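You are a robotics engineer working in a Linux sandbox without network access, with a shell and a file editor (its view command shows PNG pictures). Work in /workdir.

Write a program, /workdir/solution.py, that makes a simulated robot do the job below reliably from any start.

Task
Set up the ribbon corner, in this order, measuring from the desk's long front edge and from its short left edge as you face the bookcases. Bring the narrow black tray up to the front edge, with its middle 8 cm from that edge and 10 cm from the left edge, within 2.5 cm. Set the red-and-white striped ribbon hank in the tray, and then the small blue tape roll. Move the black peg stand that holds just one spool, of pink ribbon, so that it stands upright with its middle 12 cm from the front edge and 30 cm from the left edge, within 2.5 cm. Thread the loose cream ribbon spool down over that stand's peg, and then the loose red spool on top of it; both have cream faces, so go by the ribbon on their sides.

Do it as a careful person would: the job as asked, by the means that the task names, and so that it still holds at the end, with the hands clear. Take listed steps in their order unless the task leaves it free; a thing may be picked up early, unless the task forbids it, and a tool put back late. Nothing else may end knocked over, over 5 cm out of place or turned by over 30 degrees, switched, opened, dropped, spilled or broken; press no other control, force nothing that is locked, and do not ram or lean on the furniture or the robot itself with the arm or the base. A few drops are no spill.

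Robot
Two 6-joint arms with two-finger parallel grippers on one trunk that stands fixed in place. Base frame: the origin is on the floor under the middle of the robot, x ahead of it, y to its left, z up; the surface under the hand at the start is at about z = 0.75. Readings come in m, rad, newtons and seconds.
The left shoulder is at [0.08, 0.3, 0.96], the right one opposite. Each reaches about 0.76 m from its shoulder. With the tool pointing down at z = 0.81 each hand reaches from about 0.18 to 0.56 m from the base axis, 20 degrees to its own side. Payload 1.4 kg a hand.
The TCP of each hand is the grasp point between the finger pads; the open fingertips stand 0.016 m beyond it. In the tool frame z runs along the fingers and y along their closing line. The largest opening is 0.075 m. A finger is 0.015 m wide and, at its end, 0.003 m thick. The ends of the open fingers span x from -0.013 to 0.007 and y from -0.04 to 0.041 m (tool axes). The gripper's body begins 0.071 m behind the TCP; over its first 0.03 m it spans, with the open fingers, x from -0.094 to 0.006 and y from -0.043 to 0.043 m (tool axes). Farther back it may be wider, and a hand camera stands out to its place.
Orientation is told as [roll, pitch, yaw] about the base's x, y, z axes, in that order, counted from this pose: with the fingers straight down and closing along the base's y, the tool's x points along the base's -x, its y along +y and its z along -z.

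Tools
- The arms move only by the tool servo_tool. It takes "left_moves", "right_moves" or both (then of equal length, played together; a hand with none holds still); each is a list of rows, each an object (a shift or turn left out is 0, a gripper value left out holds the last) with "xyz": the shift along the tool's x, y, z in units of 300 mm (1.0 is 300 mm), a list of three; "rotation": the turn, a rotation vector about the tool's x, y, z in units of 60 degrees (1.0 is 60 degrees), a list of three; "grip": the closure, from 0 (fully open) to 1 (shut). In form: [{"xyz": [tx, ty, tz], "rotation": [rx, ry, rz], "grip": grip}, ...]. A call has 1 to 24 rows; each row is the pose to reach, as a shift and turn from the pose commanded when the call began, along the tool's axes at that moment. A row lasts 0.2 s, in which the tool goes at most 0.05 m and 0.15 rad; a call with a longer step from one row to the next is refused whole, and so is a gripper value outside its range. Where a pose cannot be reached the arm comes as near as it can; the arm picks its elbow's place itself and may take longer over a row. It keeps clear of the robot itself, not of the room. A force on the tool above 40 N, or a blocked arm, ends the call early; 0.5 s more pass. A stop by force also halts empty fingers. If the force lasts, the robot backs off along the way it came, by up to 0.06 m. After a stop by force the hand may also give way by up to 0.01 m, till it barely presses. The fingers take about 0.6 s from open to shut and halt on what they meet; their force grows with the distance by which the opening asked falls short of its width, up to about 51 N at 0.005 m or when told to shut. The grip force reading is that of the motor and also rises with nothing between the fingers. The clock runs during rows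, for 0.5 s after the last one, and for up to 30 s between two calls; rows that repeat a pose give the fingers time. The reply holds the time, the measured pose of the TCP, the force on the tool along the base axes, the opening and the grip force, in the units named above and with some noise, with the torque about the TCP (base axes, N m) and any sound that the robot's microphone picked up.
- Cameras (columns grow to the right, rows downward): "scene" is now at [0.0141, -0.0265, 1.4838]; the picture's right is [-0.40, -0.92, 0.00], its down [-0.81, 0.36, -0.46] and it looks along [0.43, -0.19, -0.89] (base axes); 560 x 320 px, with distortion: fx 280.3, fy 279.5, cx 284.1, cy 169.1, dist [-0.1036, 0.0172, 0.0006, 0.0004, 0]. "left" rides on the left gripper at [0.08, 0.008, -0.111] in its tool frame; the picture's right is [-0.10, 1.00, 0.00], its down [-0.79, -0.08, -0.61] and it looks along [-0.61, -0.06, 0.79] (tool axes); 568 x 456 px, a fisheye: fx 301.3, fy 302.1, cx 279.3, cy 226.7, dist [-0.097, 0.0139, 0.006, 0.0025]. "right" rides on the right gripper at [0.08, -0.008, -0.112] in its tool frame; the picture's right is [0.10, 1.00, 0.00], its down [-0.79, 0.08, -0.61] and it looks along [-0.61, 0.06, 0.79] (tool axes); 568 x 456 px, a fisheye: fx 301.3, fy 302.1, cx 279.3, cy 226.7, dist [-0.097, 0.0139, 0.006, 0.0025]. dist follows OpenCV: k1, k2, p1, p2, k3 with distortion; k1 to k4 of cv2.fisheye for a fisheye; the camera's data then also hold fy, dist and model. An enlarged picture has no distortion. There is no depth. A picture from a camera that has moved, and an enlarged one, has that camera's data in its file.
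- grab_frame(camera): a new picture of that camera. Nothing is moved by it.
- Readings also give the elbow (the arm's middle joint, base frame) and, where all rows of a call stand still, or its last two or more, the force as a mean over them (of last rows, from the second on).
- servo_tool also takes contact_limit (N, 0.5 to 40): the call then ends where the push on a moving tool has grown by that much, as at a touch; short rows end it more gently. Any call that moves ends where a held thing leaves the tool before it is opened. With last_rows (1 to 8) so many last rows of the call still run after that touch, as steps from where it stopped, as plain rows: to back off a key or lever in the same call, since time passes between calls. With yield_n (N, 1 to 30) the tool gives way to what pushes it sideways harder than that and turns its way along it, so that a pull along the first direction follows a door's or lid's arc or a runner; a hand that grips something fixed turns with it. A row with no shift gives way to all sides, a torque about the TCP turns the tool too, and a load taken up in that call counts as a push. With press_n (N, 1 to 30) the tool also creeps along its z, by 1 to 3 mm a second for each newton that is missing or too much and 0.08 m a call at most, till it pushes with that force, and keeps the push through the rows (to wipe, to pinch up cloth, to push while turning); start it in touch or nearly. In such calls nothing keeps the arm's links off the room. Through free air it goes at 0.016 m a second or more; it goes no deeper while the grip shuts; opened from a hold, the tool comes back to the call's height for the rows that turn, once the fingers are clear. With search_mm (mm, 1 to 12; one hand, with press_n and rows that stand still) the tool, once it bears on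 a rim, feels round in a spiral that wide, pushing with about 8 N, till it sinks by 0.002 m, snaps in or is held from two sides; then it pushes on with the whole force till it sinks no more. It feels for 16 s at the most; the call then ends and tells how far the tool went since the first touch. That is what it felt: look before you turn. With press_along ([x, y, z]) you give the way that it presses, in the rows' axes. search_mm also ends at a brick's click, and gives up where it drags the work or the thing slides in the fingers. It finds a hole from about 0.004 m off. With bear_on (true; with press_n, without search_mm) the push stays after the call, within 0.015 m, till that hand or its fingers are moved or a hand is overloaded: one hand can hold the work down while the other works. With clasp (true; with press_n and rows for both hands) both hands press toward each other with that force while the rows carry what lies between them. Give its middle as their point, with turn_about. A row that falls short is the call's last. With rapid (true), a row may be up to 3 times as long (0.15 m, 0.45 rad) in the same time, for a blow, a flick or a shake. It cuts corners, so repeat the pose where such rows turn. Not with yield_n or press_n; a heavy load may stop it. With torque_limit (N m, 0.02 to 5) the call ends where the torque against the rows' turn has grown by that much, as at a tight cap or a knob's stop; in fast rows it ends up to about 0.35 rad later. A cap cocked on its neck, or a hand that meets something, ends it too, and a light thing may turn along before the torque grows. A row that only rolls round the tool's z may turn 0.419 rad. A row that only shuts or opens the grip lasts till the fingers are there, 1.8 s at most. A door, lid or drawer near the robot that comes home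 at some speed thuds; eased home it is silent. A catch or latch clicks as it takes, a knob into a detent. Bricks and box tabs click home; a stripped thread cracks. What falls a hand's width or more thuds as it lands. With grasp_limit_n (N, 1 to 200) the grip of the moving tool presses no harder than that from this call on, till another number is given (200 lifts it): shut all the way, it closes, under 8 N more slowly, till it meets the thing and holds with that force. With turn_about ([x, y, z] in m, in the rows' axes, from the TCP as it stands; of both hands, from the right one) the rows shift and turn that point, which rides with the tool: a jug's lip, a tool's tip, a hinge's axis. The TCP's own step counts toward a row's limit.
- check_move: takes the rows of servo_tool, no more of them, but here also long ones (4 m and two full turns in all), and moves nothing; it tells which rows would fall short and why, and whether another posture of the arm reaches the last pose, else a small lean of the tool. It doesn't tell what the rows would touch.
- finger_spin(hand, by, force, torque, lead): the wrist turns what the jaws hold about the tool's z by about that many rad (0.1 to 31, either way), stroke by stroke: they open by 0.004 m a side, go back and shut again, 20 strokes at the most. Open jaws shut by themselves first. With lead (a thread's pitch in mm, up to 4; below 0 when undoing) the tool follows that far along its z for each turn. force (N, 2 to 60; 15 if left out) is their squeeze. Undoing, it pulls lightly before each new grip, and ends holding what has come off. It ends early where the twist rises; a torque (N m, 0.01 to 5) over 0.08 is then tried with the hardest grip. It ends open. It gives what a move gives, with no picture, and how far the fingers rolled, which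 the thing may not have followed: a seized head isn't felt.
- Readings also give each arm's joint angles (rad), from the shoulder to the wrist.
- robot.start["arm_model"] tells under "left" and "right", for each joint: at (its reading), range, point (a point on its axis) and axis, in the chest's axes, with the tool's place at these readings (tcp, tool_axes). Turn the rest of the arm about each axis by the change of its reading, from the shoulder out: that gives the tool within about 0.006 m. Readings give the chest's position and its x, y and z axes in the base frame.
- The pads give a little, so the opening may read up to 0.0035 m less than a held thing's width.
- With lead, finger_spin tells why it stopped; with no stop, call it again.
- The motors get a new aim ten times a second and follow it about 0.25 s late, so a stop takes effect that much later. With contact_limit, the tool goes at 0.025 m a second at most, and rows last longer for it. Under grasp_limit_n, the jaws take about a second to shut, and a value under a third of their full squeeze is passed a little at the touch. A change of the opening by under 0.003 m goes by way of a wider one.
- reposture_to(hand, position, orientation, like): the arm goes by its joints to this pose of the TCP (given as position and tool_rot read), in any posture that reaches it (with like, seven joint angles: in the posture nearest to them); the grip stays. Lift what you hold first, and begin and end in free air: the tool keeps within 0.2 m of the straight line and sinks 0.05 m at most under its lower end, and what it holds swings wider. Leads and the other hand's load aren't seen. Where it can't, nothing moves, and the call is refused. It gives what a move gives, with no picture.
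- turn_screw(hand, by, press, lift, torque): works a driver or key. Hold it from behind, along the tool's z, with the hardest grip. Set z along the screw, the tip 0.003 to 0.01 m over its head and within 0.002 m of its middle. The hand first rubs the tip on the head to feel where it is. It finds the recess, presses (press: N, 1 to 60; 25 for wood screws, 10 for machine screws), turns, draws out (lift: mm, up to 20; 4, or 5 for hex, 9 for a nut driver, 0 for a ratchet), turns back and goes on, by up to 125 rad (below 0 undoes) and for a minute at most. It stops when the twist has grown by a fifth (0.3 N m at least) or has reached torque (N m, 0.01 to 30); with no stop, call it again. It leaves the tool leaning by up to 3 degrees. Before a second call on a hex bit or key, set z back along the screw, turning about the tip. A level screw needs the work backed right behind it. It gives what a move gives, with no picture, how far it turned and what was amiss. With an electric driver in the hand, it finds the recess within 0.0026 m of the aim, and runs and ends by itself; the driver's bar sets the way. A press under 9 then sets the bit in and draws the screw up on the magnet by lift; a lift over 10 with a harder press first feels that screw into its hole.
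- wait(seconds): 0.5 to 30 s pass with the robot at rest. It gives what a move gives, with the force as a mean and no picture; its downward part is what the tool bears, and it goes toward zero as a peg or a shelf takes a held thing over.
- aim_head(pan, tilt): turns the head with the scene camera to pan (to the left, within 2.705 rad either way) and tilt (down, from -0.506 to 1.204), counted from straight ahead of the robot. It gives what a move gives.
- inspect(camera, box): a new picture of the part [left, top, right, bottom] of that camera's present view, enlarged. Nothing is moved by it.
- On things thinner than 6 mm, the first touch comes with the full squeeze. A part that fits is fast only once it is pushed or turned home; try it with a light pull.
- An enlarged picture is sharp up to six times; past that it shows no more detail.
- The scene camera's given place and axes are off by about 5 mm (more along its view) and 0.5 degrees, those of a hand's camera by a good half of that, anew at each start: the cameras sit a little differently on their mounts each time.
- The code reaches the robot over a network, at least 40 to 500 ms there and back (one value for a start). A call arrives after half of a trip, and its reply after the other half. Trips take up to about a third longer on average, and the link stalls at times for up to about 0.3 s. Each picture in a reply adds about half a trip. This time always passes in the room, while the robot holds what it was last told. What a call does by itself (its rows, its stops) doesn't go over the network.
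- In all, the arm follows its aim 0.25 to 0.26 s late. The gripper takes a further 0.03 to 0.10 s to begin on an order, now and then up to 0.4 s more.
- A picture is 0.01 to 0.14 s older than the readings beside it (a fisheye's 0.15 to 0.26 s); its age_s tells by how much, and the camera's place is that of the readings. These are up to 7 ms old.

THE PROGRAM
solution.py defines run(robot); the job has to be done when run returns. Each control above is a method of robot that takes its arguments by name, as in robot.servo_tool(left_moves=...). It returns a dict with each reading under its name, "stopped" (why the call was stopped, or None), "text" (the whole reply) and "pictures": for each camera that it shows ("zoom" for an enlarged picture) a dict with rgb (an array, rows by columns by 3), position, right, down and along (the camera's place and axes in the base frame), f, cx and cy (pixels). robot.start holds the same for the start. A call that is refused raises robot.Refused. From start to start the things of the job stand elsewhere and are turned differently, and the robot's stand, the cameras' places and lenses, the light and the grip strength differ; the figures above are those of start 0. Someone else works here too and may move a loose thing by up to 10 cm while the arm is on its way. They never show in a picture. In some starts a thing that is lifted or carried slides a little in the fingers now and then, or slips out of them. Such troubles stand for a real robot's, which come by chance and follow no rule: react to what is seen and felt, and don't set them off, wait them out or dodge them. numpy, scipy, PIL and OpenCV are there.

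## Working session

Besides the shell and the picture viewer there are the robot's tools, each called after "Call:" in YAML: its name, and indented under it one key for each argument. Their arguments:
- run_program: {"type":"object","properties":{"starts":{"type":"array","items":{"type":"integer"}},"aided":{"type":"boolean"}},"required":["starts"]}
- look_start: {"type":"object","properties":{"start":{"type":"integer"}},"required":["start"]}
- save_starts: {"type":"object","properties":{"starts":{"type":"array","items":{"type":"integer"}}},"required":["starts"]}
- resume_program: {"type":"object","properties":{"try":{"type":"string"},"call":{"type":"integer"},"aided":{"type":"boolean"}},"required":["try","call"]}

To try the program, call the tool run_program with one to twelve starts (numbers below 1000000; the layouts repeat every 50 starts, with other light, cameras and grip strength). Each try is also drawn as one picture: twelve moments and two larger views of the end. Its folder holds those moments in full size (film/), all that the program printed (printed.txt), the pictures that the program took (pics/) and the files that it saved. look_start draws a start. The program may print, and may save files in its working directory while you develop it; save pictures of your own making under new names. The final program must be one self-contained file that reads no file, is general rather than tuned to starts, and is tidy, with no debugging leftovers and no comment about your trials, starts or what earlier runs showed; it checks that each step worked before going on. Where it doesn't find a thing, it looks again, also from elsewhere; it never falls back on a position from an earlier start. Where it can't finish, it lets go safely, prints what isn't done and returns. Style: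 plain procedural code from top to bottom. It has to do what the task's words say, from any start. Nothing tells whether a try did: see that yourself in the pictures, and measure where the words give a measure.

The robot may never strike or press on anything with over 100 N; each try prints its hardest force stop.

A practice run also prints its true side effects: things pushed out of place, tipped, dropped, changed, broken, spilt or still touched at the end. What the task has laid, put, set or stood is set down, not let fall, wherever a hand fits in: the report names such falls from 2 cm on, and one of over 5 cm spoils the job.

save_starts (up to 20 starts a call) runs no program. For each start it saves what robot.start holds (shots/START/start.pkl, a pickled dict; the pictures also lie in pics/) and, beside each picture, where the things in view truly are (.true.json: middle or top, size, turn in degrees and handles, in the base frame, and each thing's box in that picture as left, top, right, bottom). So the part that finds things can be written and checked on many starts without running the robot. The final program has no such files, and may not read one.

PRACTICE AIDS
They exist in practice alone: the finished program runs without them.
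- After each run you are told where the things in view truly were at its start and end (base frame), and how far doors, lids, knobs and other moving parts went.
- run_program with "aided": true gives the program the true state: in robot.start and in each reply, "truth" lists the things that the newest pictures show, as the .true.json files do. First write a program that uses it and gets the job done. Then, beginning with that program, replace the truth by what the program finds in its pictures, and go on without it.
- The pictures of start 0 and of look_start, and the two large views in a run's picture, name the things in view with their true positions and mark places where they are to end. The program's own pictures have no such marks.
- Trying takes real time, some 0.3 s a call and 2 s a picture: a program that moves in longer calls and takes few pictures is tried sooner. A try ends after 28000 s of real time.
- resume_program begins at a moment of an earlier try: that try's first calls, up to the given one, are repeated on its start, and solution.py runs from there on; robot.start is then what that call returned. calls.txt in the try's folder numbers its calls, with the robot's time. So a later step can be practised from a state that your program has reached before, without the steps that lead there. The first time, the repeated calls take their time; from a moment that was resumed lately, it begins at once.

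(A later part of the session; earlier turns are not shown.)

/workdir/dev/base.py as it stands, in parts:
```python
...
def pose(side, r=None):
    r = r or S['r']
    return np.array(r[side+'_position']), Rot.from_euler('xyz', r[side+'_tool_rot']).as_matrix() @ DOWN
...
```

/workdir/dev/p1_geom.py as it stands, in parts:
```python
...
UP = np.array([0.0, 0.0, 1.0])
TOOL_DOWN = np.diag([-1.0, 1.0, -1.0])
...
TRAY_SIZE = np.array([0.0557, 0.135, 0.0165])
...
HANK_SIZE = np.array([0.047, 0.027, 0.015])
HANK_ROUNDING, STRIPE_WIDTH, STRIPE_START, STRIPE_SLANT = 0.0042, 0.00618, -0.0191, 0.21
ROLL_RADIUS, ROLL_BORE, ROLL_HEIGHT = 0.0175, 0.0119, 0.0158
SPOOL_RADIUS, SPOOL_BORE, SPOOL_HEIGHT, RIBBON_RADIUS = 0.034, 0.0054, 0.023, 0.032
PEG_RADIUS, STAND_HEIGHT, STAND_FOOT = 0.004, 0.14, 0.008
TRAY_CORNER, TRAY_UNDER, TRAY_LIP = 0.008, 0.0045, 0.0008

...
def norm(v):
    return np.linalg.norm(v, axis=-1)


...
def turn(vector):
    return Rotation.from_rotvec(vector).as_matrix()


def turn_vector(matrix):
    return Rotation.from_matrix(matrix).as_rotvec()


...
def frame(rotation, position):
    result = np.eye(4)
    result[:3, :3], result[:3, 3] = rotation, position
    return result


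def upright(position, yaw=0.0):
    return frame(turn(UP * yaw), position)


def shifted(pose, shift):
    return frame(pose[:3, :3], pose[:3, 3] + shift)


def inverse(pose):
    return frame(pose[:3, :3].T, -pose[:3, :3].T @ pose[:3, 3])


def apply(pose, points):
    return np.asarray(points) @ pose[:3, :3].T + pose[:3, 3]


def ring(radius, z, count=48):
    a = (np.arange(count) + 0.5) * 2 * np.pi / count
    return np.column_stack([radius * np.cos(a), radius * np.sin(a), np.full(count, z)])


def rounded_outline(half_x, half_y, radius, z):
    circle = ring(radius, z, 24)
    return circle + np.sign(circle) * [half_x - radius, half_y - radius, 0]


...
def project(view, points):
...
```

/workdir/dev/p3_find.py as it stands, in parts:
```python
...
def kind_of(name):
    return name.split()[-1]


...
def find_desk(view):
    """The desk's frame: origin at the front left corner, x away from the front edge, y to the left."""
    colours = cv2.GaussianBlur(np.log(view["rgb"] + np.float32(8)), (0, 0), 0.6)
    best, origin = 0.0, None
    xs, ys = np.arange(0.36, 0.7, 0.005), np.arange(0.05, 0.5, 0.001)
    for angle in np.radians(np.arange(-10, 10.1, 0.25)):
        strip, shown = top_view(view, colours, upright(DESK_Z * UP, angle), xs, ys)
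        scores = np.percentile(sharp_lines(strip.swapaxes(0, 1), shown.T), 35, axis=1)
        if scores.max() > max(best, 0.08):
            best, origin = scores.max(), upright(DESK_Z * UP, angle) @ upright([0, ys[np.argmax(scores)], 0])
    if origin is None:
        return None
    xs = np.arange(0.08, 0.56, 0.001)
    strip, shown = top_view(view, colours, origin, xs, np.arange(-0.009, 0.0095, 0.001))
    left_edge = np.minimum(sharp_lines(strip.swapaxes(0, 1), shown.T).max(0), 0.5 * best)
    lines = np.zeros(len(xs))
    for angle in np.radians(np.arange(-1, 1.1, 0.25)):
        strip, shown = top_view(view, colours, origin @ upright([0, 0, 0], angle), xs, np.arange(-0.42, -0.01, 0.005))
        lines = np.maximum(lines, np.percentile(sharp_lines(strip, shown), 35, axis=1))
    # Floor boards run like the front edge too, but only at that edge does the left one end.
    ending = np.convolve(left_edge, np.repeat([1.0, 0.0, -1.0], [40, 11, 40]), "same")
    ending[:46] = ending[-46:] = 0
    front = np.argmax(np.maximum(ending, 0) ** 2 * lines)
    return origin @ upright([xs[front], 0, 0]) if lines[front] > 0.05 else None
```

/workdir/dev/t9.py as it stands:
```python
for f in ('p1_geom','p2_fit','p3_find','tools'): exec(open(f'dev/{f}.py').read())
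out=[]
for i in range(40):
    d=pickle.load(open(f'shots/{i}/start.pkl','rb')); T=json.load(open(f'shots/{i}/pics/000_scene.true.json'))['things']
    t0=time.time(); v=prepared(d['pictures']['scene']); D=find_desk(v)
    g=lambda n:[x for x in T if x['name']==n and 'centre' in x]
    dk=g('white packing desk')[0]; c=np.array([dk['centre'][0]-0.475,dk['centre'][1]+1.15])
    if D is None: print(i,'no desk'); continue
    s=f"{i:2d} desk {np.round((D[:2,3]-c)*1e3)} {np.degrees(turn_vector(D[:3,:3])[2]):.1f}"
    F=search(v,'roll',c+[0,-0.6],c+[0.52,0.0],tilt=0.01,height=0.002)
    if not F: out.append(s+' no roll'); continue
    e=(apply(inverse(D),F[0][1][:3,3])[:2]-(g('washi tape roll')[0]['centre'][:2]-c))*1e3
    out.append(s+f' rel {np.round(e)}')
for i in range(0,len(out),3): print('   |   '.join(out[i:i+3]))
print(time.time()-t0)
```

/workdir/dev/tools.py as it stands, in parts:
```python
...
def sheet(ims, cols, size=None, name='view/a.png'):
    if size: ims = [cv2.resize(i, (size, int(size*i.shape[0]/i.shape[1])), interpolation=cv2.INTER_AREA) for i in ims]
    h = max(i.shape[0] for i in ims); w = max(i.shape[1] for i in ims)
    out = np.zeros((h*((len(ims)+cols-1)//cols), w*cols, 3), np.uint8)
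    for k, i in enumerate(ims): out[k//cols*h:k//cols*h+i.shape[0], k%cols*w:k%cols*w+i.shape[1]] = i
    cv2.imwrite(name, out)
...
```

```bash
cd /workdir; python3 - <<'E'
s=open('dev/p3_find.py').read()
i=s.index('    # Floor boards run')
s=s[:i]+'''    # Floor boards and patches of sun run like the front edge too: it is the innermost line that ends the left one.
    for row in range(len(xs) - 41, 45, -1):
        if lines[row] > 0.06 and lines[row] == lines[row - 4:row + 5].max():
            if lines[row] > 0.25 or left_edge[row - 45:row - 15].mean() < 0.6 * left_edge[row:row + 40].mean():
                return origin @ upright([xs[row], 0, 0])
    return None
'''
open('dev/p3_find.py','w').write(s)
E
python3 dev/t9.py
```

```text
 0 desk [13. -4.] -0.8 rel [4. 1.]   |    1 desk [ -7. -11.] 0.2 rel [5. 2.]   |    2 desk [3. 5.] 0.0 rel [ 5. -2.]
 3 desk [-5.  2.] 0.0 rel [4. 2.]   |    4 desk [-2. -0.] -0.2 rel [ 3. -3.]   |    5 desk [ 5. -4.] 0.2 rel [4. 1.]
 6 desk [ 2. -5.] 0.2 rel [ 7. -1.]   |    7 desk [6. 2.] 0.0 rel [5. 0.]   |    8 desk [-2.  3.] 0.2 rel [0. 2.]
 9 desk [ -1. -15.] 0.0 rel [5. 1.]   |   10 desk [5. 2.] 0.0 rel [7. 1.]   |   11 desk [15.  9.] 0.2 rel [-2. -3.]
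12 desk [-5. 10.] 0.2 rel [10. -3.]   |   13 desk [-6.  8.] 0.0 rel [4. 1.]   |   14 desk [-13.   1.] 0.0 rel [13.  2.]
15 desk [ 2. 11.] 0.2 rel [5. 1.]   |   16 desk [ -6. -10.] 0.8 rel [0. 3.]   |   17 desk [-9. -5.] -0.8 rel [17.  1.]
18 desk [-7. -1.] -0.2 rel [4. 3.]   |   19 desk [ 3. -1.] 0.0 rel [ 5. -1.]   |   20 desk [-12.   4.] 0.5 rel [ 3. -3.]
21 desk [11.  9.] 0.0 rel [2. 1.]   |   22 desk [5. 2.] 0.2 rel [ 3. -1.]   |   23 desk [-4.  0.] 0.0 rel [ 4. -2.]
24 desk [0. 9.] 0.2 rel [ 4. -1.]   |   25 desk [-5.  7.] 0.5 no roll   |   26 desk [-8.  2.] -0.2 rel [ 6. -0.]
27 desk [3. 4.] -0.2 rel [ 3. -1.]   |   28 desk [3. 3.] 0.5 rel [ 2. -1.]   |   29 desk [ 7. -6.] -0.8 rel [3. 2.]
30 desk [ 7. -2.] 0.0 rel [5. 0.]   |   31 desk [3. 8.] 0.8 rel [3. 2.]   |   32 desk [-6. -4.] 0.0 rel [2. 2.]
33 desk [8. 1.] 0.8 rel [1. 2.]   |   34 desk [8. 8.] 0.8 rel [ 6. -0.]   |   35 desk [6. 5.] 0.0 rel [-2. -1.]
36 desk [-8.  3.] 0.5 rel [ 4. -2.]   |   37 desk [4. 0.] 0.0 rel [1. 1.]   |   38 desk [-6.  2.] 0.5 rel [3. 3.]
39 desk [-10.   5.] 0.5 rel [3. 2.]
0.4217081069946289
```

```bash
cd /workdir; cat > dev/p4_arm.py <<'E'
# ---------------------------------------------------------------- the arms

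SHOULDERS = {"left": np.array([0.06, 0.3, 0.96]), "right": np.array([0.06, -0.3, 0.96])}
SHOULDER_AHEAD, UPPER_ARM, FOREARM, WRIST = 0.02, 0.264, 0.2522, 0.074
WRIST_IN_TOOL = np.array([-0.0434, 0.0, -0.1666])
JOINT_LOW = np.array([-2.5, -1.5, -0.2, -1.29, -1.53, -2.05])
JOINT_HIGH = np.array([2.5, 2.05, 2.8, 1.77, 1.53, 2.05])
LONGEST_REACH = 0.5135
WIDE_OPEN = 0.075


def other(side):
    return "left" if side == "right" else "right"


def hand_pose(position, yaw=0.0, pitch=0.0, lean=0.0):
    """The tool with its fingers down, swung forward by the pitch and then turned by the yaw."""
    return frame(Rotation.from_euler("ZXY", [yaw, lean, -pitch]).as_matrix() @ TOOL_DOWN, position)


def hand_numbers(pose):
    yaw, lean, pitch = Rotation.from_matrix(pose[:3, :3] @ TOOL_DOWN).as_euler("ZXY")
    return np.array([*pose[:3, 3], yaw, -pitch, lean])


def poses_between(start, end, step, turn_step):
    first, last = hand_numbers(start), hand_numbers(end)
    count = int(max(norm(last[:3] - first[:3]) / step, norm(last[3:] - first[3:]) / turn_step)) + 1
    return [hand_pose(numbers[:3], *numbers[3:]) for numbers in np.linspace(first, last, count + 1)[1:]]


def pose_from_joints(side, joints):
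    swing, shoulder, elbow, nod, lean, roll = joints
    slopes = np.cumsum([shoulder, elbow, nod])
    lengths = np.array([UPPER_ARM, FOREARM, WRIST])
    wrist = turn(UP * swing) @ [SHOULDER_AHEAD + lengths @ np.sin(slopes), 0, lengths @ np.cos(slopes)]
    rotation = turn(UP * swing) @ Rotation.from_euler("YXZ", [slopes[2] - np.pi, lean, roll]).as_matrix() @ TOOL_DOWN
    return frame(rotation, SHOULDERS[side] + wrist - rotation @ WRIST_IN_TOOL)


def joints_for(side, pose):
    """The joint angles for a tool pose, and how much farther the arm could stretch there."""
    wrist = apply(pose, WRIST_IN_TOOL) - SHOULDERS[side]
    swing = np.arctan2(wrist[1], wrist[0])
    tilt, lean, roll = Rotation.from_matrix(turn(-UP * swing) @ pose[:3, :3] @ TOOL_DOWN).as_euler("YXZ")
    ahead = np.hypot(wrist[0], wrist[1]) - SHOULDER_AHEAD + WRIST * np.sin(tilt)
    above = wrist[2] + WRIST * np.cos(tilt)
    reach = np.hypot(ahead, above)
    elbow = np.arccos((min(reach, LONGEST_REACH) ** 2 - UPPER_ARM ** 2 - FOREARM ** 2) / (2 * UPPER_ARM * FOREARM))
    shoulder = np.arctan2(ahead, above) - np.arctan2(FOREARM * np.sin(elbow), UPPER_ARM + FOREARM * np.cos(elbow))
    return np.array([swing, shoulder, elbow, tilt + np.pi - shoulder - elbow, lean, roll]), LONGEST_REACH - reach


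def corrected(side, errors, reading):
    """Where the tool truly is, given the errors of the arm's six joints and of its place."""
    joints = joints_for(side, reading)[0]
    change = pose_from_joints(side, joints + errors[:6]) @ inverse(pose_from_joints(side, joints))
    return shifted(change @ reading, errors[6:])


def as_read(side, errors, pose):
    """What the readings say when the tool is truly at this pose, and the room that the joints have left."""
    joints, stretch = joints_for(side, shifted(pose, -errors[6:]))
    joints = joints - errors[:6]
    room = min(stretch, 0.1 * np.min(np.minimum(joints - JOINT_LOW, JOINT_HIGH - joints)))
    return pose_from_joints(side, joints), room


# ---------------------------------------------------------------- what takes up room

BODIES = {"tray": [(TRAY_SIZE / 2, TRAY_CORNER, 0.0)],
          "hank": [(HANK_SIZE / 2, HANK_ROUNDING, 0.0)],
          "roll": [(np.array([ROLL_RADIUS, ROLL_RADIUS, ROLL_HEIGHT / 2]), ROLL_RADIUS, 0.0)],
          "spool": [(np.array([SPOOL_RADIUS, SPOOL_RADIUS, SPOOL_HEIGHT / 2]), SPOOL_RADIUS, 0.0)],
          "stand": [(np.array([SPOOL_RADIUS, SPOOL_RADIUS, STACK_BASE / 2]), SPOOL_RADIUS, STACK_BASE / 2),
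                    (np.array([PEG_RADIUS, PEG_RADIUS, STAND_HEIGHT / 2]), PEG_RADIUS, STAND_HEIGHT / 2)]}


def block(first, last, counts):
    """Points on the skin of a block between two rectangles, each given as x, x, y, y, z."""
    u, v, w = np.meshgrid(*(np.linspace(0, 1, count) for count in counts), indexing="ij")
    skin = (u % 1 == 0) | (v % 1 == 0) | (w % 1 == 0)
    x0, x1, y0, y1, z = (np.array(first) + w[skin][:, None] * np.subtract(last, first)).T
    return np.column_stack([x0 + u[skin] * (x1 - x0), y0 + v[skin] * (y1 - y0), z])


def finger_parts(opening):
    inner = opening / 2
    finger = np.vstack([block((-0.007, 0.007, inner, inner + 0.003, 0.016), (-0.03, 0.007, inner, inner + 0.008, -0.004), (4, 2, 4)),
                        block((-0.04, 0.007, inner, inner + 0.011, -0.012), (-0.094, 0.007, inner, inner + 0.025, -0.053), (8, 2, 5)),
                        block((-0.094, 0.007, inner, inner + 0.025, -0.06), (-0.094, 0.007, inner, inner + 0.025, -0.07), (8, 2, 2))])
    return [finger, finger * [1, -1, 1]]


def hand_parts(side):
    """The gripper's body, its motor and wrist, the camera's stalk and the camera, in the tool's frame."""
    y = 0.008 if side == "left" else -0.008
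    return [block((-0.094, 0.006, -0.05, 0.05, -0.066), (-0.094, 0.006, -0.05, 0.05, -0.1), (10, 10, 4)),
            np.vstack([ring(0.036, z, 18) + [WRIST_IN_TOOL[0], 0, 0] for z in np.arange(-0.11, -0.26, -0.013)]),
            block((-0.01, 0.07, y - 0.01, y + 0.01, -0.113), (-0.01, 0.07, y - 0.01, y + 0.01, -0.135), (8, 3, 3)),
            block((0.07, 0.096, y - 0.013, y + 0.013, -0.108), (0.07, 0.098, y - 0.013, y + 0.013, -0.136), (3, 3, 3))]


def thing_parts(name):
    parts = []
    for half, radius, middle in BODIES[kind_of(name)]:
        outline = rounded_outline(half[0], half[1], radius, 0.0)
        sides = np.linspace(outline, np.roll(outline, 1, axis=0), 1 if half[1] == radius else 10, endpoint=False)
        outline = sides.reshape(-1, 3)[::1 if half[1] == radius else 2]
        parts.append(np.vstack([outline + UP * z for z in np.linspace(middle - half[2], middle + half[2], 2 + int(half[2] / 0.01))]))
    return parts


def distance_to(name, pose, points):
    """How near the points come to a thing."""
    local = apply(inverse(pose), points)
    nearest = np.inf
    for half, radius, middle in BODIES[kind_of(name)]:
        beyond = np.maximum(np.abs(local - UP * middle) - half + [radius, radius, 0], 0)
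        beside = np.maximum(np.hypot(beyond[:, 0], beyond[:, 1]) - radius, 0)
        nearest = min(nearest, np.hypot(beside, beyond[:, 2]).min())
    return nearest


E
python3 - <<'E'
s=open('/workdir/dev/p1_geom.py').read()
s=s.replace("TRAY_CORNER, TRAY_UNDER","STACK_BASE = STAND_FOOT + SPOOL_HEIGHT\nTRAY_CORNER, TRAY_UNDER")
open('/workdir/dev/p1_geom.py','w').write(s)
E
cat > dev/t11.py <<'E'
for f in ('p1_geom','p2_fit','p3_find','p4_arm','tools'): exec(open(f'dev/{f}.py').read())
T,log=pickle.load(open('runs/007_start19/log.pkl','rb'))
ims=[]
for k,(name,side,r,full,z) in enumerate(log):
    P=frame(Rotation.from_euler('xyz',r[side+'_tool_rot']).as_matrix()@TOOL_DOWN,r[side+'_position'])
    q,st=joints_for(side,P); rd=np.array(r[side+'_joint angles'])
    s=-1 if side=='left' else 1
    print(side,np.round(q-[s*rd[0],rd[1],rd[3]-0.24,rd[4]+0.24,-s*(rd[5]-np.pi/2),-s*rd[6]],3),round(st,3),np.abs(pose_from_joints(side,q)-P).max().round(5))
    if k in (1,12):
        im=full['rgb'][...,::-1].copy()
        for part in finger_parts(0.075)+hand_parts(side)[:2]:
            for u in project(full,apply(P,part)): cv2.circle(im,tuple(int(a) for a in u),1,(0,255,0),-1)
        ims.append(im)
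sheet(ims,2)
print([len(p) for p in finger_parts(0.07)+hand_parts('left')],[[len(p) for p in thing_parts(k)] for k in BODIES])
E
python3 dev/t11.py
```

```text
left [-0.001 -0.003  0.004 -0.    -0.     0.001] 0.033 0.0
left [-0.    -0.     0.003 -0.    -0.001  0.   ] 0.206 0.0
left [ 0.001 -0.003  0.002 -0.001  0.001  0.001] 0.053 0.0
left [ 0.     0.     0.002 -0.001 -0.002 -0.001] 0.167 0.0
left [ 0.    -0.003  0.002 -0.     0.001  0.001] 0.065 0.0
left [-0.001 -0.     0.002 -0.001  0.001  0.001] 0.253 0.0
left [ 0.001 -0.001  0.002  0.001  0.001 -0.002] 0.099 0.0
left [ 0.003  0.002 -0.001  0.003 -0.002 -0.004] 0.166 0.0
left [-0.002  0.001 -0.002  0.004  0.001  0.003] 0.14 0.0
left [-0.    -0.001  0.004 -0.    -0.001  0.   ] 0.091 0.0
left [-0.002 -0.001  0.002 -0.002  0.002  0.001] 0.25 0.0
right [ 0.001 -0.003  0.002  0.    -0.    -0.001] 0.187 0.0
right [ 0.002 -0.001  0.001  0.001 -0.    -0.002] 0.305 0.0
right [ 0.002 -0.001 -0.001 -0.001 -0.    -0.002] 0.276 0.0
right [-0.001 -0.003  0.002 -0.001  0.001 -0.   ] 0.086 0.0
right [ 0.002 -0.002  0.     0.     0.    -0.003] 0.156 0.0
[144, 144, 272, 216, 66, 26] [[240], [240], [48], [72], [72, 216]]
```

View /workdir/view/a.png

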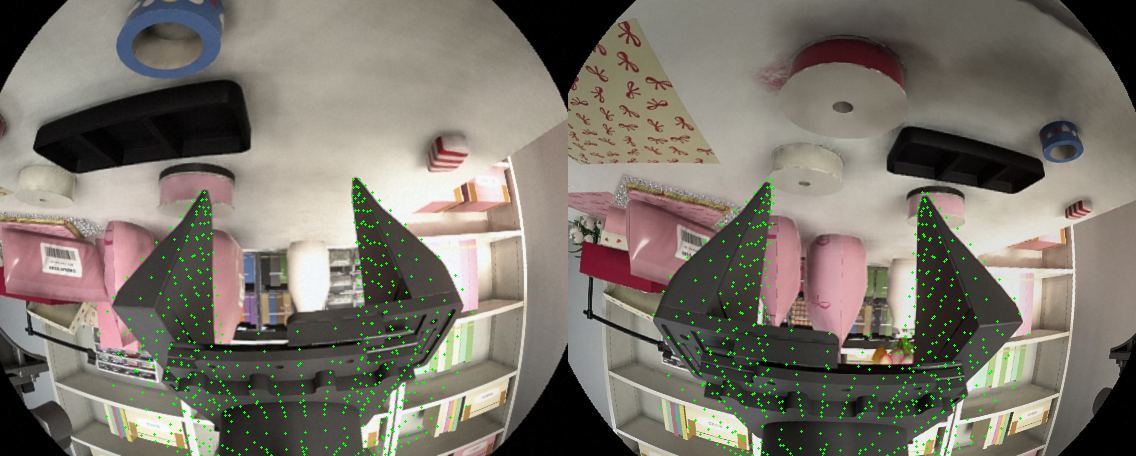

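```bash
cd /workdir; cat > dev/exp3.py <<'E'
import pickle
def read_pose(reply, side):
    return frame(Rotation.from_euler("xyz", reply[f"{side}_tool_rot"]).as_matrix() @ TOOL_DOWN, reply[f"{side}_position"])
def row(a,b):
    step=inverse(a)@b
    return {"xyz": (step[:3, 3] / 0.3).tolist(), "rotation": (turn_vector(step[:3, :3]) / (np.pi / 3)).tolist()}
def run(robot):
    rng=np.random.default_rng(0); log=[]; r=robot.start
    def go(side,T,step=0.04):
        nonlocal r
        A=read_pose(r,side)
        r=robot.servo_tool(**{side+'_moves':[row(A,p) for p in poses_between(A,T,step,0.12)]})
        B=read_pose(r,side)
        print(side,np.round(1e3*(B[:3,3]-T[:3,3]),1),np.round(np.degrees(turn_vector(B[:3,:3]@T[:3,:3].T)),1),r['stopped'])
    go('left',hand_pose([0.33,0.43,0.92])); go('right',hand_pose([0.33,-0.43,0.92]))
    for T in [hand_pose([0.4,0.1,0.95]),hand_pose([0.65,0.2,0.86],0,0.8),hand_pose([0.35,0.2,0.86],0,0.8),hand_pose([0.45,0.2,0.86],-1.5,0),hand_pose([0.33,0.43,0.92])]:
        go('left',T)
    r=robot.aim_head(pan=0,tilt=1.0)
    pics=[robot.grab_frame(camera='scene')['pictures']['scene']]
    for side in ('right','left'):
        A=read_pose(r,side); s=1 if side=='right' else -1
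        n=0
        while n<(260 if side=='right' else 60):
            x=rng.uniform(0.2,0.42) if n%4 else rng.uniform(0.5,0.72)
            T=hand_pose([x,s*rng.uniform(-0.35,0.15),rng.choice([0.77,0.8,0.88,0.93])],rng.uniform(-2,2),rng.uniform(-0.4,0.9))
            room=as_read(side,np.zeros(9),T)[1]
            if room<0 or (n%4==0 and room>0.02): continue
            n+=1
            c=robot.check_move(**{side+'_moves':[row(A,T)]})
            log.append((side,T,room,c['text']))
    pickle.dump((log,pics),open('log.pkl','wb'))
E
cat dev/p1_geom.py dev/p2_fit.py dev/p3_find.py dev/p4_arm.py dev/exp3.py > solution.py
```

```text
(no output)
```

Call:
run_program:
  starts: [1]

```text
start 1: the program ran to its end; ended at 36 s after 329 calls; force stops 0; side effects: none; picture: runs/008_start1/film.png
truly, at the start (base frame, m): ribbon tray middle [0.471, 0.077, 0.758], turned 0.0 degrees; white packing desk middle [0.705, -0.9, 0.375], turned -90.0 degrees; striped ribbon hank middle [0.418, 0.22, 0.757], turned -41.0 degrees; ribbon tray top [0.471, 0.077, 0.754], turned 0.0 degrees; washi tape roll middle [0.37, 0.029, 0.758], turned -159.0 degrees; tall ribbon stand middle [0.509, -0.081, 0.82], turned 57.0 degrees; ribbon spool middle [0.474, -0.198, 0.762], turned 131.0 degrees; ribbon spool middle [0.264, -0.194, 0.762], turned 38.0 degrees; sheet of tissue paper middle [0.355, -0.39, 0.75], its own corners [[0.255, -0.265, 0.75], [0.255, -0.515, 0.75], [0.455, -0.515, 0.75], [0.455, -0.265, 0.75]], 100% lying open; ribbon spool middle [0.509, -0.081, 0.77], turned 57.0 degrees; flat yellow parcel middle [0.653, -0.428, 0.757], turned -32.0 degrees; flat pink parcel middle [0.658, -0.434, 0.764], turned -31.0 degrees; bubble wrap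 sheet middle [0.649, -0.445, 0.752], turned -90.0 degrees; small filled mailer middle [0.698, -0.427, 0.833], turned -90.0 degrees; crumpled filled mailer middle [0.776, -0.238, 0.85], turned -90.0 degrees
truly, at the end (base frame, m): ribbon tray middle [0.471, 0.077, 0.758], turned 0.0 degrees; white packing desk middle [0.705, -0.9, 0.375], turned -90.0 degrees; striped ribbon hank middle [0.418, 0.22, 0.757], turned -41.0 degrees; ribbon tray top [0.471, 0.077, 0.754], turned 0.0 degrees; washi tape roll middle [0.37, 0.029, 0.758], turned -159.0 degrees; tall ribbon stand middle [0.509, -0.081, 0.82], turned 57.0 degrees; ribbon spool middle [0.474, -0.198, 0.762], turned 131.0 degrees; ribbon spool middle [0.264, -0.194, 0.762], turned 38.0 degrees; sheet of tissue paper middle [0.355, -0.39, 0.75], its own corners [[0.255, -0.265, 0.75], [0.255, -0.515, 0.75], [0.455, -0.515, 0.75], [0.455, -0.265, 0.75]], 100% lying open; flat yellow parcel middle [0.653, -0.428, 0.757], turned -32.0 degrees; flat pink parcel middle [0.658, -0.434, 0.764], turned -31.0 degrees; bubble wrap sheet middle [0.649, -0.445, 0.752], turned -90.0 degrees; small filled mailer middle [0.698, -0.427, 0.833], turned -90.0 degrees; order card middle [0.53, -0.715, 0.75], turned -90.0 degrees; ribbon spool middle [0.509, -0.081, 0.77], turned 57.0 degrees
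left [-0.1 -0.7 -1.1] [ 0.1  0.1 -0.2] None
right [ 1.7 -0.7 -1.5] [-0.4  0.2 -0.2] None
left [-2.1  0.   3.2] [-0.6 -0.1 -0.2] None
left [2.2 1.9 4.3] [0.6 0.2 0.2] None
left [ 3.2 -0.6 -4.6] [-0.4 -0.5 -0.1] None
left [-5.1  2.   0.5] [-0.1 -0.   0.5] None
left [ 1.3 -2.4 -4.9] [ 0.2  1.1 -0.6] None
```

```bash
cd /workdir; cat > dev/t12.py <<'E'
for f in ('p1_geom','p2_fit','p3_find','p4_arm','tools'): exec(open(f'dev/{f}.py').read())
log,pics=pickle.load(open('runs/008_start1/log.pkl','rb'))
from collections import Counter
import re
print(Counter(re.sub(r'[-0-9.]+','#',t)[:200] for s,T,r,t in log).most_common(8))
cv2.imwrite('view/a.png',cv2.resize(pics[0]['rgb'][...,::-1],None,fx=2,fy=2))
E
python3 dev/t12.py
```

```text
[('every row is in reach', 303), ("right hand would fall short: row # (row #: the arm would meet the robot's body; short by # m and # rad; no clear posture reaches the last pose from here; it does with the tool turned by [#, #, #] rad ", 10), ("left hand would fall short: row # (row #: the arm would meet the robot's body; short by # m and # rad; no clear posture reaches the last pose from here; it does with the tool turned by [#, #, #] rad a", 4), ("right hand would fall short: row # (row #: the arm would meet the robot's body; short by # m and # rad; no clear posture reaches the last pose from here)", 2), ("right hand would fall short: row # (row #: the arm would meet the robot's body; short by # m and # rad; another posture of the arm reaches the last pose)", 1)]
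```

View /workdir/view/a.png

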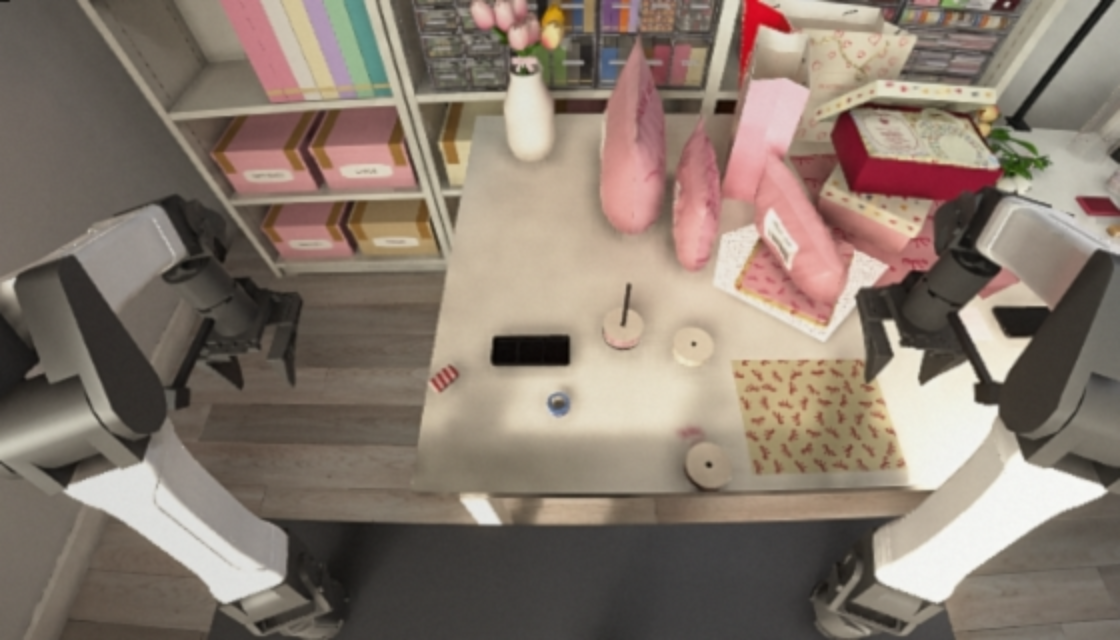

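```bash
cd /workdir; cat > dev/t12.py <<'E'
for f in ('p1_geom','p2_fit','p3_find','p4_arm','tools'): exec(open(f'dev/{f}.py').read())
log,pics=pickle.load(open('runs/008_start1/log.pkl','rb'))
import re
rows=[]
for s,T,r,t in log:
    P=apply(T,np.vstack(hand_parts(s)+finger_parts(0.075)))
    q=joints_for(s,T)[0]
    d=norm(P[:,:2]-SHOULDERS[s][:2]).min()
    rows.append((d,s,hand_numbers(T),q,P[:,0].min(),re.findall(r'short by ([0-9.]+)',t)))
rows.sort(key=lambda r:r[0])
for k,(d,s,h,q,mx,sh) in enumerate(rows):
    if sh or k<40: print('%.3f %.3f'%(d,mx),s[0],np.round(h[:5],2),np.round(q[1:],2),sh)
E
python3 dev/t12.py
```

```text
0.037 0.082 r [ 0.21 -0.21  0.88  0.36  0.28] [-0.45  2.32  1.   -0.05 -0.17] ['0.07']
0.051 0.099 r [ 0.23 -0.19  0.8   0.58  0.55] [-0.29  2.68  0.2  -0.   -0.  ] ['0.024']
0.057 0.047 r [ 0.22 -0.22  0.93 -0.07  0.77] [-0.83  2.37  1.09 -0.6  -0.79] ['0.097']
0.059 0.114 l [ 0.24  0.25  0.93 -0.6   0.43] [-0.58  2.2   1.12 -0.15 -0.33] []
0.063 0.116 l [ 0.27  0.3   0.8  -0.21  0.52] [-0.25  2.64  0.25 -0.14 -0.24] ['0.01']
0.071 0.130 r [ 0.24 -0.2   0.93  0.82  0.48] [-0.56  2.21  1.04  0.18  0.35] []
0.075 0.107 r [ 0.26 -0.31  0.93  0.5   0.77] [-0.71  2.35  0.96  0.56  0.72] []
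0.078 0.137 l [0.28 0.29 0.77 0.16 0.4 ] [0.06 2.53 0.16 0.09 0.2 ] ['0.022']
0.078 0.121 r [ 0.21 -0.24  0.93  1.21  0.83] [-0.65  2.31  1.34  0.82  1.39] []
0.080 0.134 r [ 0.24 -0.23  0.8   0.41  0.1 ] [0.05 2.31 0.68 0.   0.03] []
0.083 0.130 r [ 0.22 -0.12  0.77  1.2   0.76] [ 0.11  2.77 -0.42  0.36  0.41] ['0.102']
0.090 0.145 r [ 0.26 -0.22  0.88  0.94  0.77] [-0.56  2.5   0.66  0.58  0.73] []
0.090 0.150 l [ 0.28  0.29  0.88 -0.04  0.28] [-0.22  2.17  0.9  -0.   -0.01] []
0.091 0.145 r [ 0.2  -0.31  0.93  0.95 -0.05] [-0.35  2.08  1.45 -0.04  0.78] []
0.095 0.148 r [ 0.21 -0.34  0.88 -0.51 -0.34] [ 0.13  1.98  1.37  0.04 -0.12] []
0.098 0.120 r [ 0.26 -0.29  0.93  0.78  0.81] [-0.62  2.31  1.05  0.73  1.  ] []
0.098 0.130 r [ 0.2  -0.25  0.88 -0.78 -0.15] [-0.2   2.2   1.23  0.11 -0.81] []
0.100 0.152 r [ 0.26 -0.24  0.88  0.78  0.5 ] [-0.44  2.35  0.8   0.27  0.52] []
0.106 0.166 r [ 0.23 -0.22  0.88  0.92  0.  ] [-0.1   2.09  1.15  0.    0.41] []
0.106 0.147 r [ 0.26 -0.33  0.93  0.33  0.15] [-0.23  1.97  1.26  0.06  0.43] []
0.108 0.159 r [ 0.23 -0.23  0.93  1.01  0.27] [-0.4   2.09  1.24  0.16  0.64] []
0.111 0.155 r [ 0.28 -0.26  0.93 -0.29  0.25] [-0.22  1.96  1.17 -0.11 -0.46] []
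0.115 0.173 r [ 0.22 -0.31  0.77  0.35 -0.39] [ 0.52  2.06  0.95 -0.09  0.23] []
0.120 0.146 r [ 0.25 -0.31  0.88  0.82  0.47] [-0.41  2.31  0.99  0.41  1.01] []
0.123 0.170 l [ 0.31  0.21  0.8  -0.21  0.41] [0.08 2.31 0.34 0.06 0.14] []
0.126 0.185 r [ 0.25 -0.32  0.8   1.18  0.27] [-0.04  2.4   0.72  0.26  1.3 ] []
0.129 0.187 r [ 0.25 -0.28  0.8   0.61 -0.17] [ 0.29  2.1   0.91 -0.06  0.39] []
0.130 0.186 r [ 0.23 -0.29  0.77 -1.05 -0.39] [ 0.45  2.17  0.82  0.25 -0.68] []
0.130 0.140 r [ 0.23 -0.21  0.88  2.    0.24] [-0.25  2.18  1.18  0.24  1.48] []
0.130 0.189 l [ 0.34  0.27  0.88 -0.34  0.59] [-0.23  2.26  0.54 -0.16 -0.25] []
0.131 0.186 l [ 0.35  0.23  0.93 -0.15  0.66] [-0.32  2.15  0.66  0.06  0.07] []
0.133 0.178 l [ 0.25  0.3   0.88  0.88 -0.05] [-0.07  2.07  1.18 -0.04  0.72] []
0.136 0.155 r [ 0.23 -0.08  0.93  1.2   0.5 ] [-0.24  2.02  0.88  0.16  0.29] []
0.138 0.196 r [ 0.33 -0.34  0.77 -0.31  0.32] [ 0.27  2.23  0.33 -0.05 -0.15] []
0.141 0.196 r [ 0.35 -0.3   0.93 -0.35  0.64] [-0.27  2.1   0.73 -0.27 -0.38] []
0.142 0.200 r [ 0.27 -0.32  0.93  1.63  0.35] [-0.19  1.94  1.49  0.34  1.84] []
0.143 0.185 l [ 0.32  0.19  0.8  -0.2   0.34] [0.17 2.19 0.44 0.07 0.18] []
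0.143 0.170 l [ 0.29  0.28  0.88 -0.98  0.8 ] [-0.31  2.34  0.82 -0.76 -1.17] []
0.143 0.104 r [ 0.22 -0.11  0.77  0.34  0.16] [ 0.29  2.18  0.52 -0.08 -0.51] []
0.145 0.203 r [ 0.34 -0.19  0.77  0.59  0.68] [ 0.25  2.48 -0.25  0.17  0.21] []
0.157 0.134 r [ 0.2  -0.11  0.77  1.89  0.77] [0.2  2.48 0.2  0.73 1.21] ['0.062']
0.195 0.131 r [ 0.22 -0.11  0.8   1.94  0.04] [0.26 2.07 0.79 0.03 0.95] ['0.035']
0.204 0.098 r [0.21 0.01 0.77 0.71 0.41] [ 0.42  2.02  0.32 -0.17 -0.4 ] ['0.064']
0.210 0.094 l [ 0.22 -0.06  0.8  -1.    0.86] [ 0.36  2.24 -0.32  0.17  0.14] ['0.131']
0.215 0.084 r [ 0.26 -0.08  0.77 -0.23  0.81] [ 0.38  2.22  0.33 -0.79 -1.28] ['0.121']
0.311 0.130 r [ 0.21  0.03  0.8   1.72 -0.3 ] [ 0.92  1.06  1.42 -0.13  0.44] ['0.068']
0.315 0.084 r [0.24 0.07 0.77 0.24 0.6 ] [ 0.61  1.73  0.45 -0.5  -0.91] ['0.118']
0.332 0.117 r [ 0.24  0.05  0.77 -0.5   0.22] [ 0.7   1.49  0.96 -0.22 -1.59] ['0.006']
0.336 0.104 l [ 0.26 -0.07  0.77 -0.13  0.61] [0.66 1.64 0.52 0.52 0.98] ['0.127']
0.388 0.081 r [0.24 0.14 0.77 0.12 0.69] [ 0.82  1.36  0.66 -0.64 -1.09] ['0.154']
0.407 0.103 r [ 0.26  0.13  0.77 -0.27  0.65] [ 0.97  1.03  1.11 -0.65 -1.53] ['0.144']
```

```bash
cd /workdir; cat > dev/t12.py <<'E'
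for f in ('p1_geom','p2_fit','p3_find','p4_arm','tools'): exec(open(f'dev/{f}.py').read())
log,pics=pickle.load(open('runs/008_start1/log.pkl','rb'))
import re
rows=[]
for s,T,r,t in log:
    P=apply(T,np.vstack(hand_parts(s)+finger_parts(0.075)))
    p=P[np.argmin(P[:,0])]
    rows.append((p,s,re.findall(r'short by ([0-9.]+)',t)))
rows.sort(key=lambda r:r[0][0])
o=['%s %s %s'%(np.round(p,3),s[0],sh[0] if sh else '  -  ') for p,s,sh in rows if p[0]<0.2]
for i in range(0,len(o),3): print('  |  '.join(o[i:i+3]))
E
python3 dev/t12.py
```

```text
[ 0.034 -0.001  1.061] r   -    |  [ 0.047 -0.213  1.118] r 0.097  |  [ 0.081 -0.032  1.103] l   -  
[0.081 0.121 0.812] r 0.154  |  [ 0.082 -0.255  0.984] r 0.07  |  [0.084 0.039 0.827] r 0.118
[ 0.084 -0.046  0.95 ] r 0.121  |  [ 0.088 -0.013  1.024] r   -    |  [0.094 0.064 0.988] l 0.131
[ 0.095 -0.094  0.893] r   -    |  [ 0.096 -0.119  0.887] r   -    |  [ 0.098 -0.084  0.855] r 0.064
[ 0.099 -0.268  0.865] r 0.024  |  [0.1   0.162 1.018] r   -    |  [0.103 0.152 0.819] r 0.144
[ 0.104 -0.059  0.825] l 0.127  |  [ 0.104 -0.142  0.888] r   -    |  [ 0.107 -0.375  1.121] r   -  
[ 0.112 -0.018  1.002] r   -    |  [0.113 0.101 0.895] l   -    |  [0.114 0.325 1.013] l   -  
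[0.115 0.095 1.014] r   -    |  [0.116 0.329 0.87 ] l 0.01  |  [0.117 0.095 0.882] r 0.006
[0.119 0.029 1.053] r   -    |  [ 0.12  -0.389  1.118] r   -    |  [ 0.121 -0.002  0.923] r   -  
[ 0.121 -0.384  1.123] r   -    |  [ 0.123 -0.041  0.922] r   -    |  [0.123 0.043 0.879] r   -  
[0.13  0.131 0.84 ] r 0.068  |  [ 0.13  -0.062  0.91 ] r   -    |  [ 0.13  -0.31   1.005] r   -  
[ 0.13  -0.205  1.001] r   -    |  [ 0.13  -0.252  0.975] r 0.102  |  [ 0.131 -0.043  0.857] r 0.035
[ 0.134 -0.099  0.873] r 0.062  |  [ 0.134 -0.27   0.926] r   -    |  [0.136 0.089 1.115] r   -  
[0.137 0.29  0.857] l 0.022  |  [0.138 0.172 0.994] r   -    |  [ 0.138 -0.076  0.888] r   -  
[ 0.14  -0.161  0.954] r   -    |  [ 0.14  -0.026  0.917] r   -    |  [ 0.141 -0.164  0.908] l   -  
[0.144 0.042 0.986] r   -    |  [ 0.145 -0.329  1.083] r   -    |  [ 0.145 -0.384  1.071] r   -  
[ 0.146 -0.42   0.957] r   -    |  [ 0.147 -0.362  1.05 ] r   -    |  [0.147 0.153 0.923] r   -  
[ 0.148 -0.335  1.014] r   -    |  [ 0.15  -0.093  1.054] r   -    |  [0.15  0.294 0.983] l   -  
[ 0.152 -0.339  0.952] r   -    |  [0.152 0.133 0.898] r   -    |  [ 0.154 -0.094  0.908] r   -  
[ 0.155 -0.242  1.037] r   -    |  [ 0.155 -0.094  0.988] r   -    |  [ 0.156 -0.017  0.993] r   -  
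[0.157 0.01  0.932] r   -    |  [0.157 0.032 1.06 ] r   -    |  [ 0.158 -0.065  0.933] r   -  
[ 0.159 -0.342  1.035] r   -    |  [0.16  0.096 0.877] r   -    |  [ 0.162 -0.131  1.05 ] r   -  
[ 0.165 -0.103  0.957] r   -    |  [ 0.166 -0.299  1.016] r   -    |  [ 0.167 -0.021  0.967] r   -  
[0.17  0.396 1.078] l   -    |  [0.17  0.233 0.886] l   -    |  [ 0.173 -0.32   0.907] r   -  
[0.174 0.049 1.054] r   -    |  [0.178 0.239 1.021] l   -    |  [0.182 0.159 0.936] l   -  
[0.182 0.081 0.932] r   -    |  [ 0.184 -0.197  0.832] r   -    |  [0.184 0.054 0.82 ] r   -  
[0.185 0.216 0.895] l   -    |  [ 0.185 -0.321  0.866] r   -    |  [ 0.186 -0.331  0.822] r   -  
[0.186 0.254 0.977] l   -    |  [ 0.187 -0.325  0.922] r   -    |  [ 0.187 -0.098  0.909] r   -  
[0.188 0.041 1.059] r   -    |  [0.189 0.319 0.939] l   -    |  [ 0.189 -0.075  0.861] r   -  
[ 0.194 -0.036  1.003] r   -    |  [ 0.195 -0.22   1.018] r   -    |  [0.196 0.105 0.958] l   -  
[ 0.196 -0.262  0.98 ] r   -    |  [ 0.196 -0.321  0.869] r   -    |  [0.197 0.145 0.955] l   -  
[0.197 0.024 0.892] r   -    |  [ 0.197 -0.12   0.823] r   -    |  [ 0.198 -0.095  0.853] r   -  
[0.2   0.069 0.943] r   -    |  [ 0.2   -0.258  1.012] r   -  
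```

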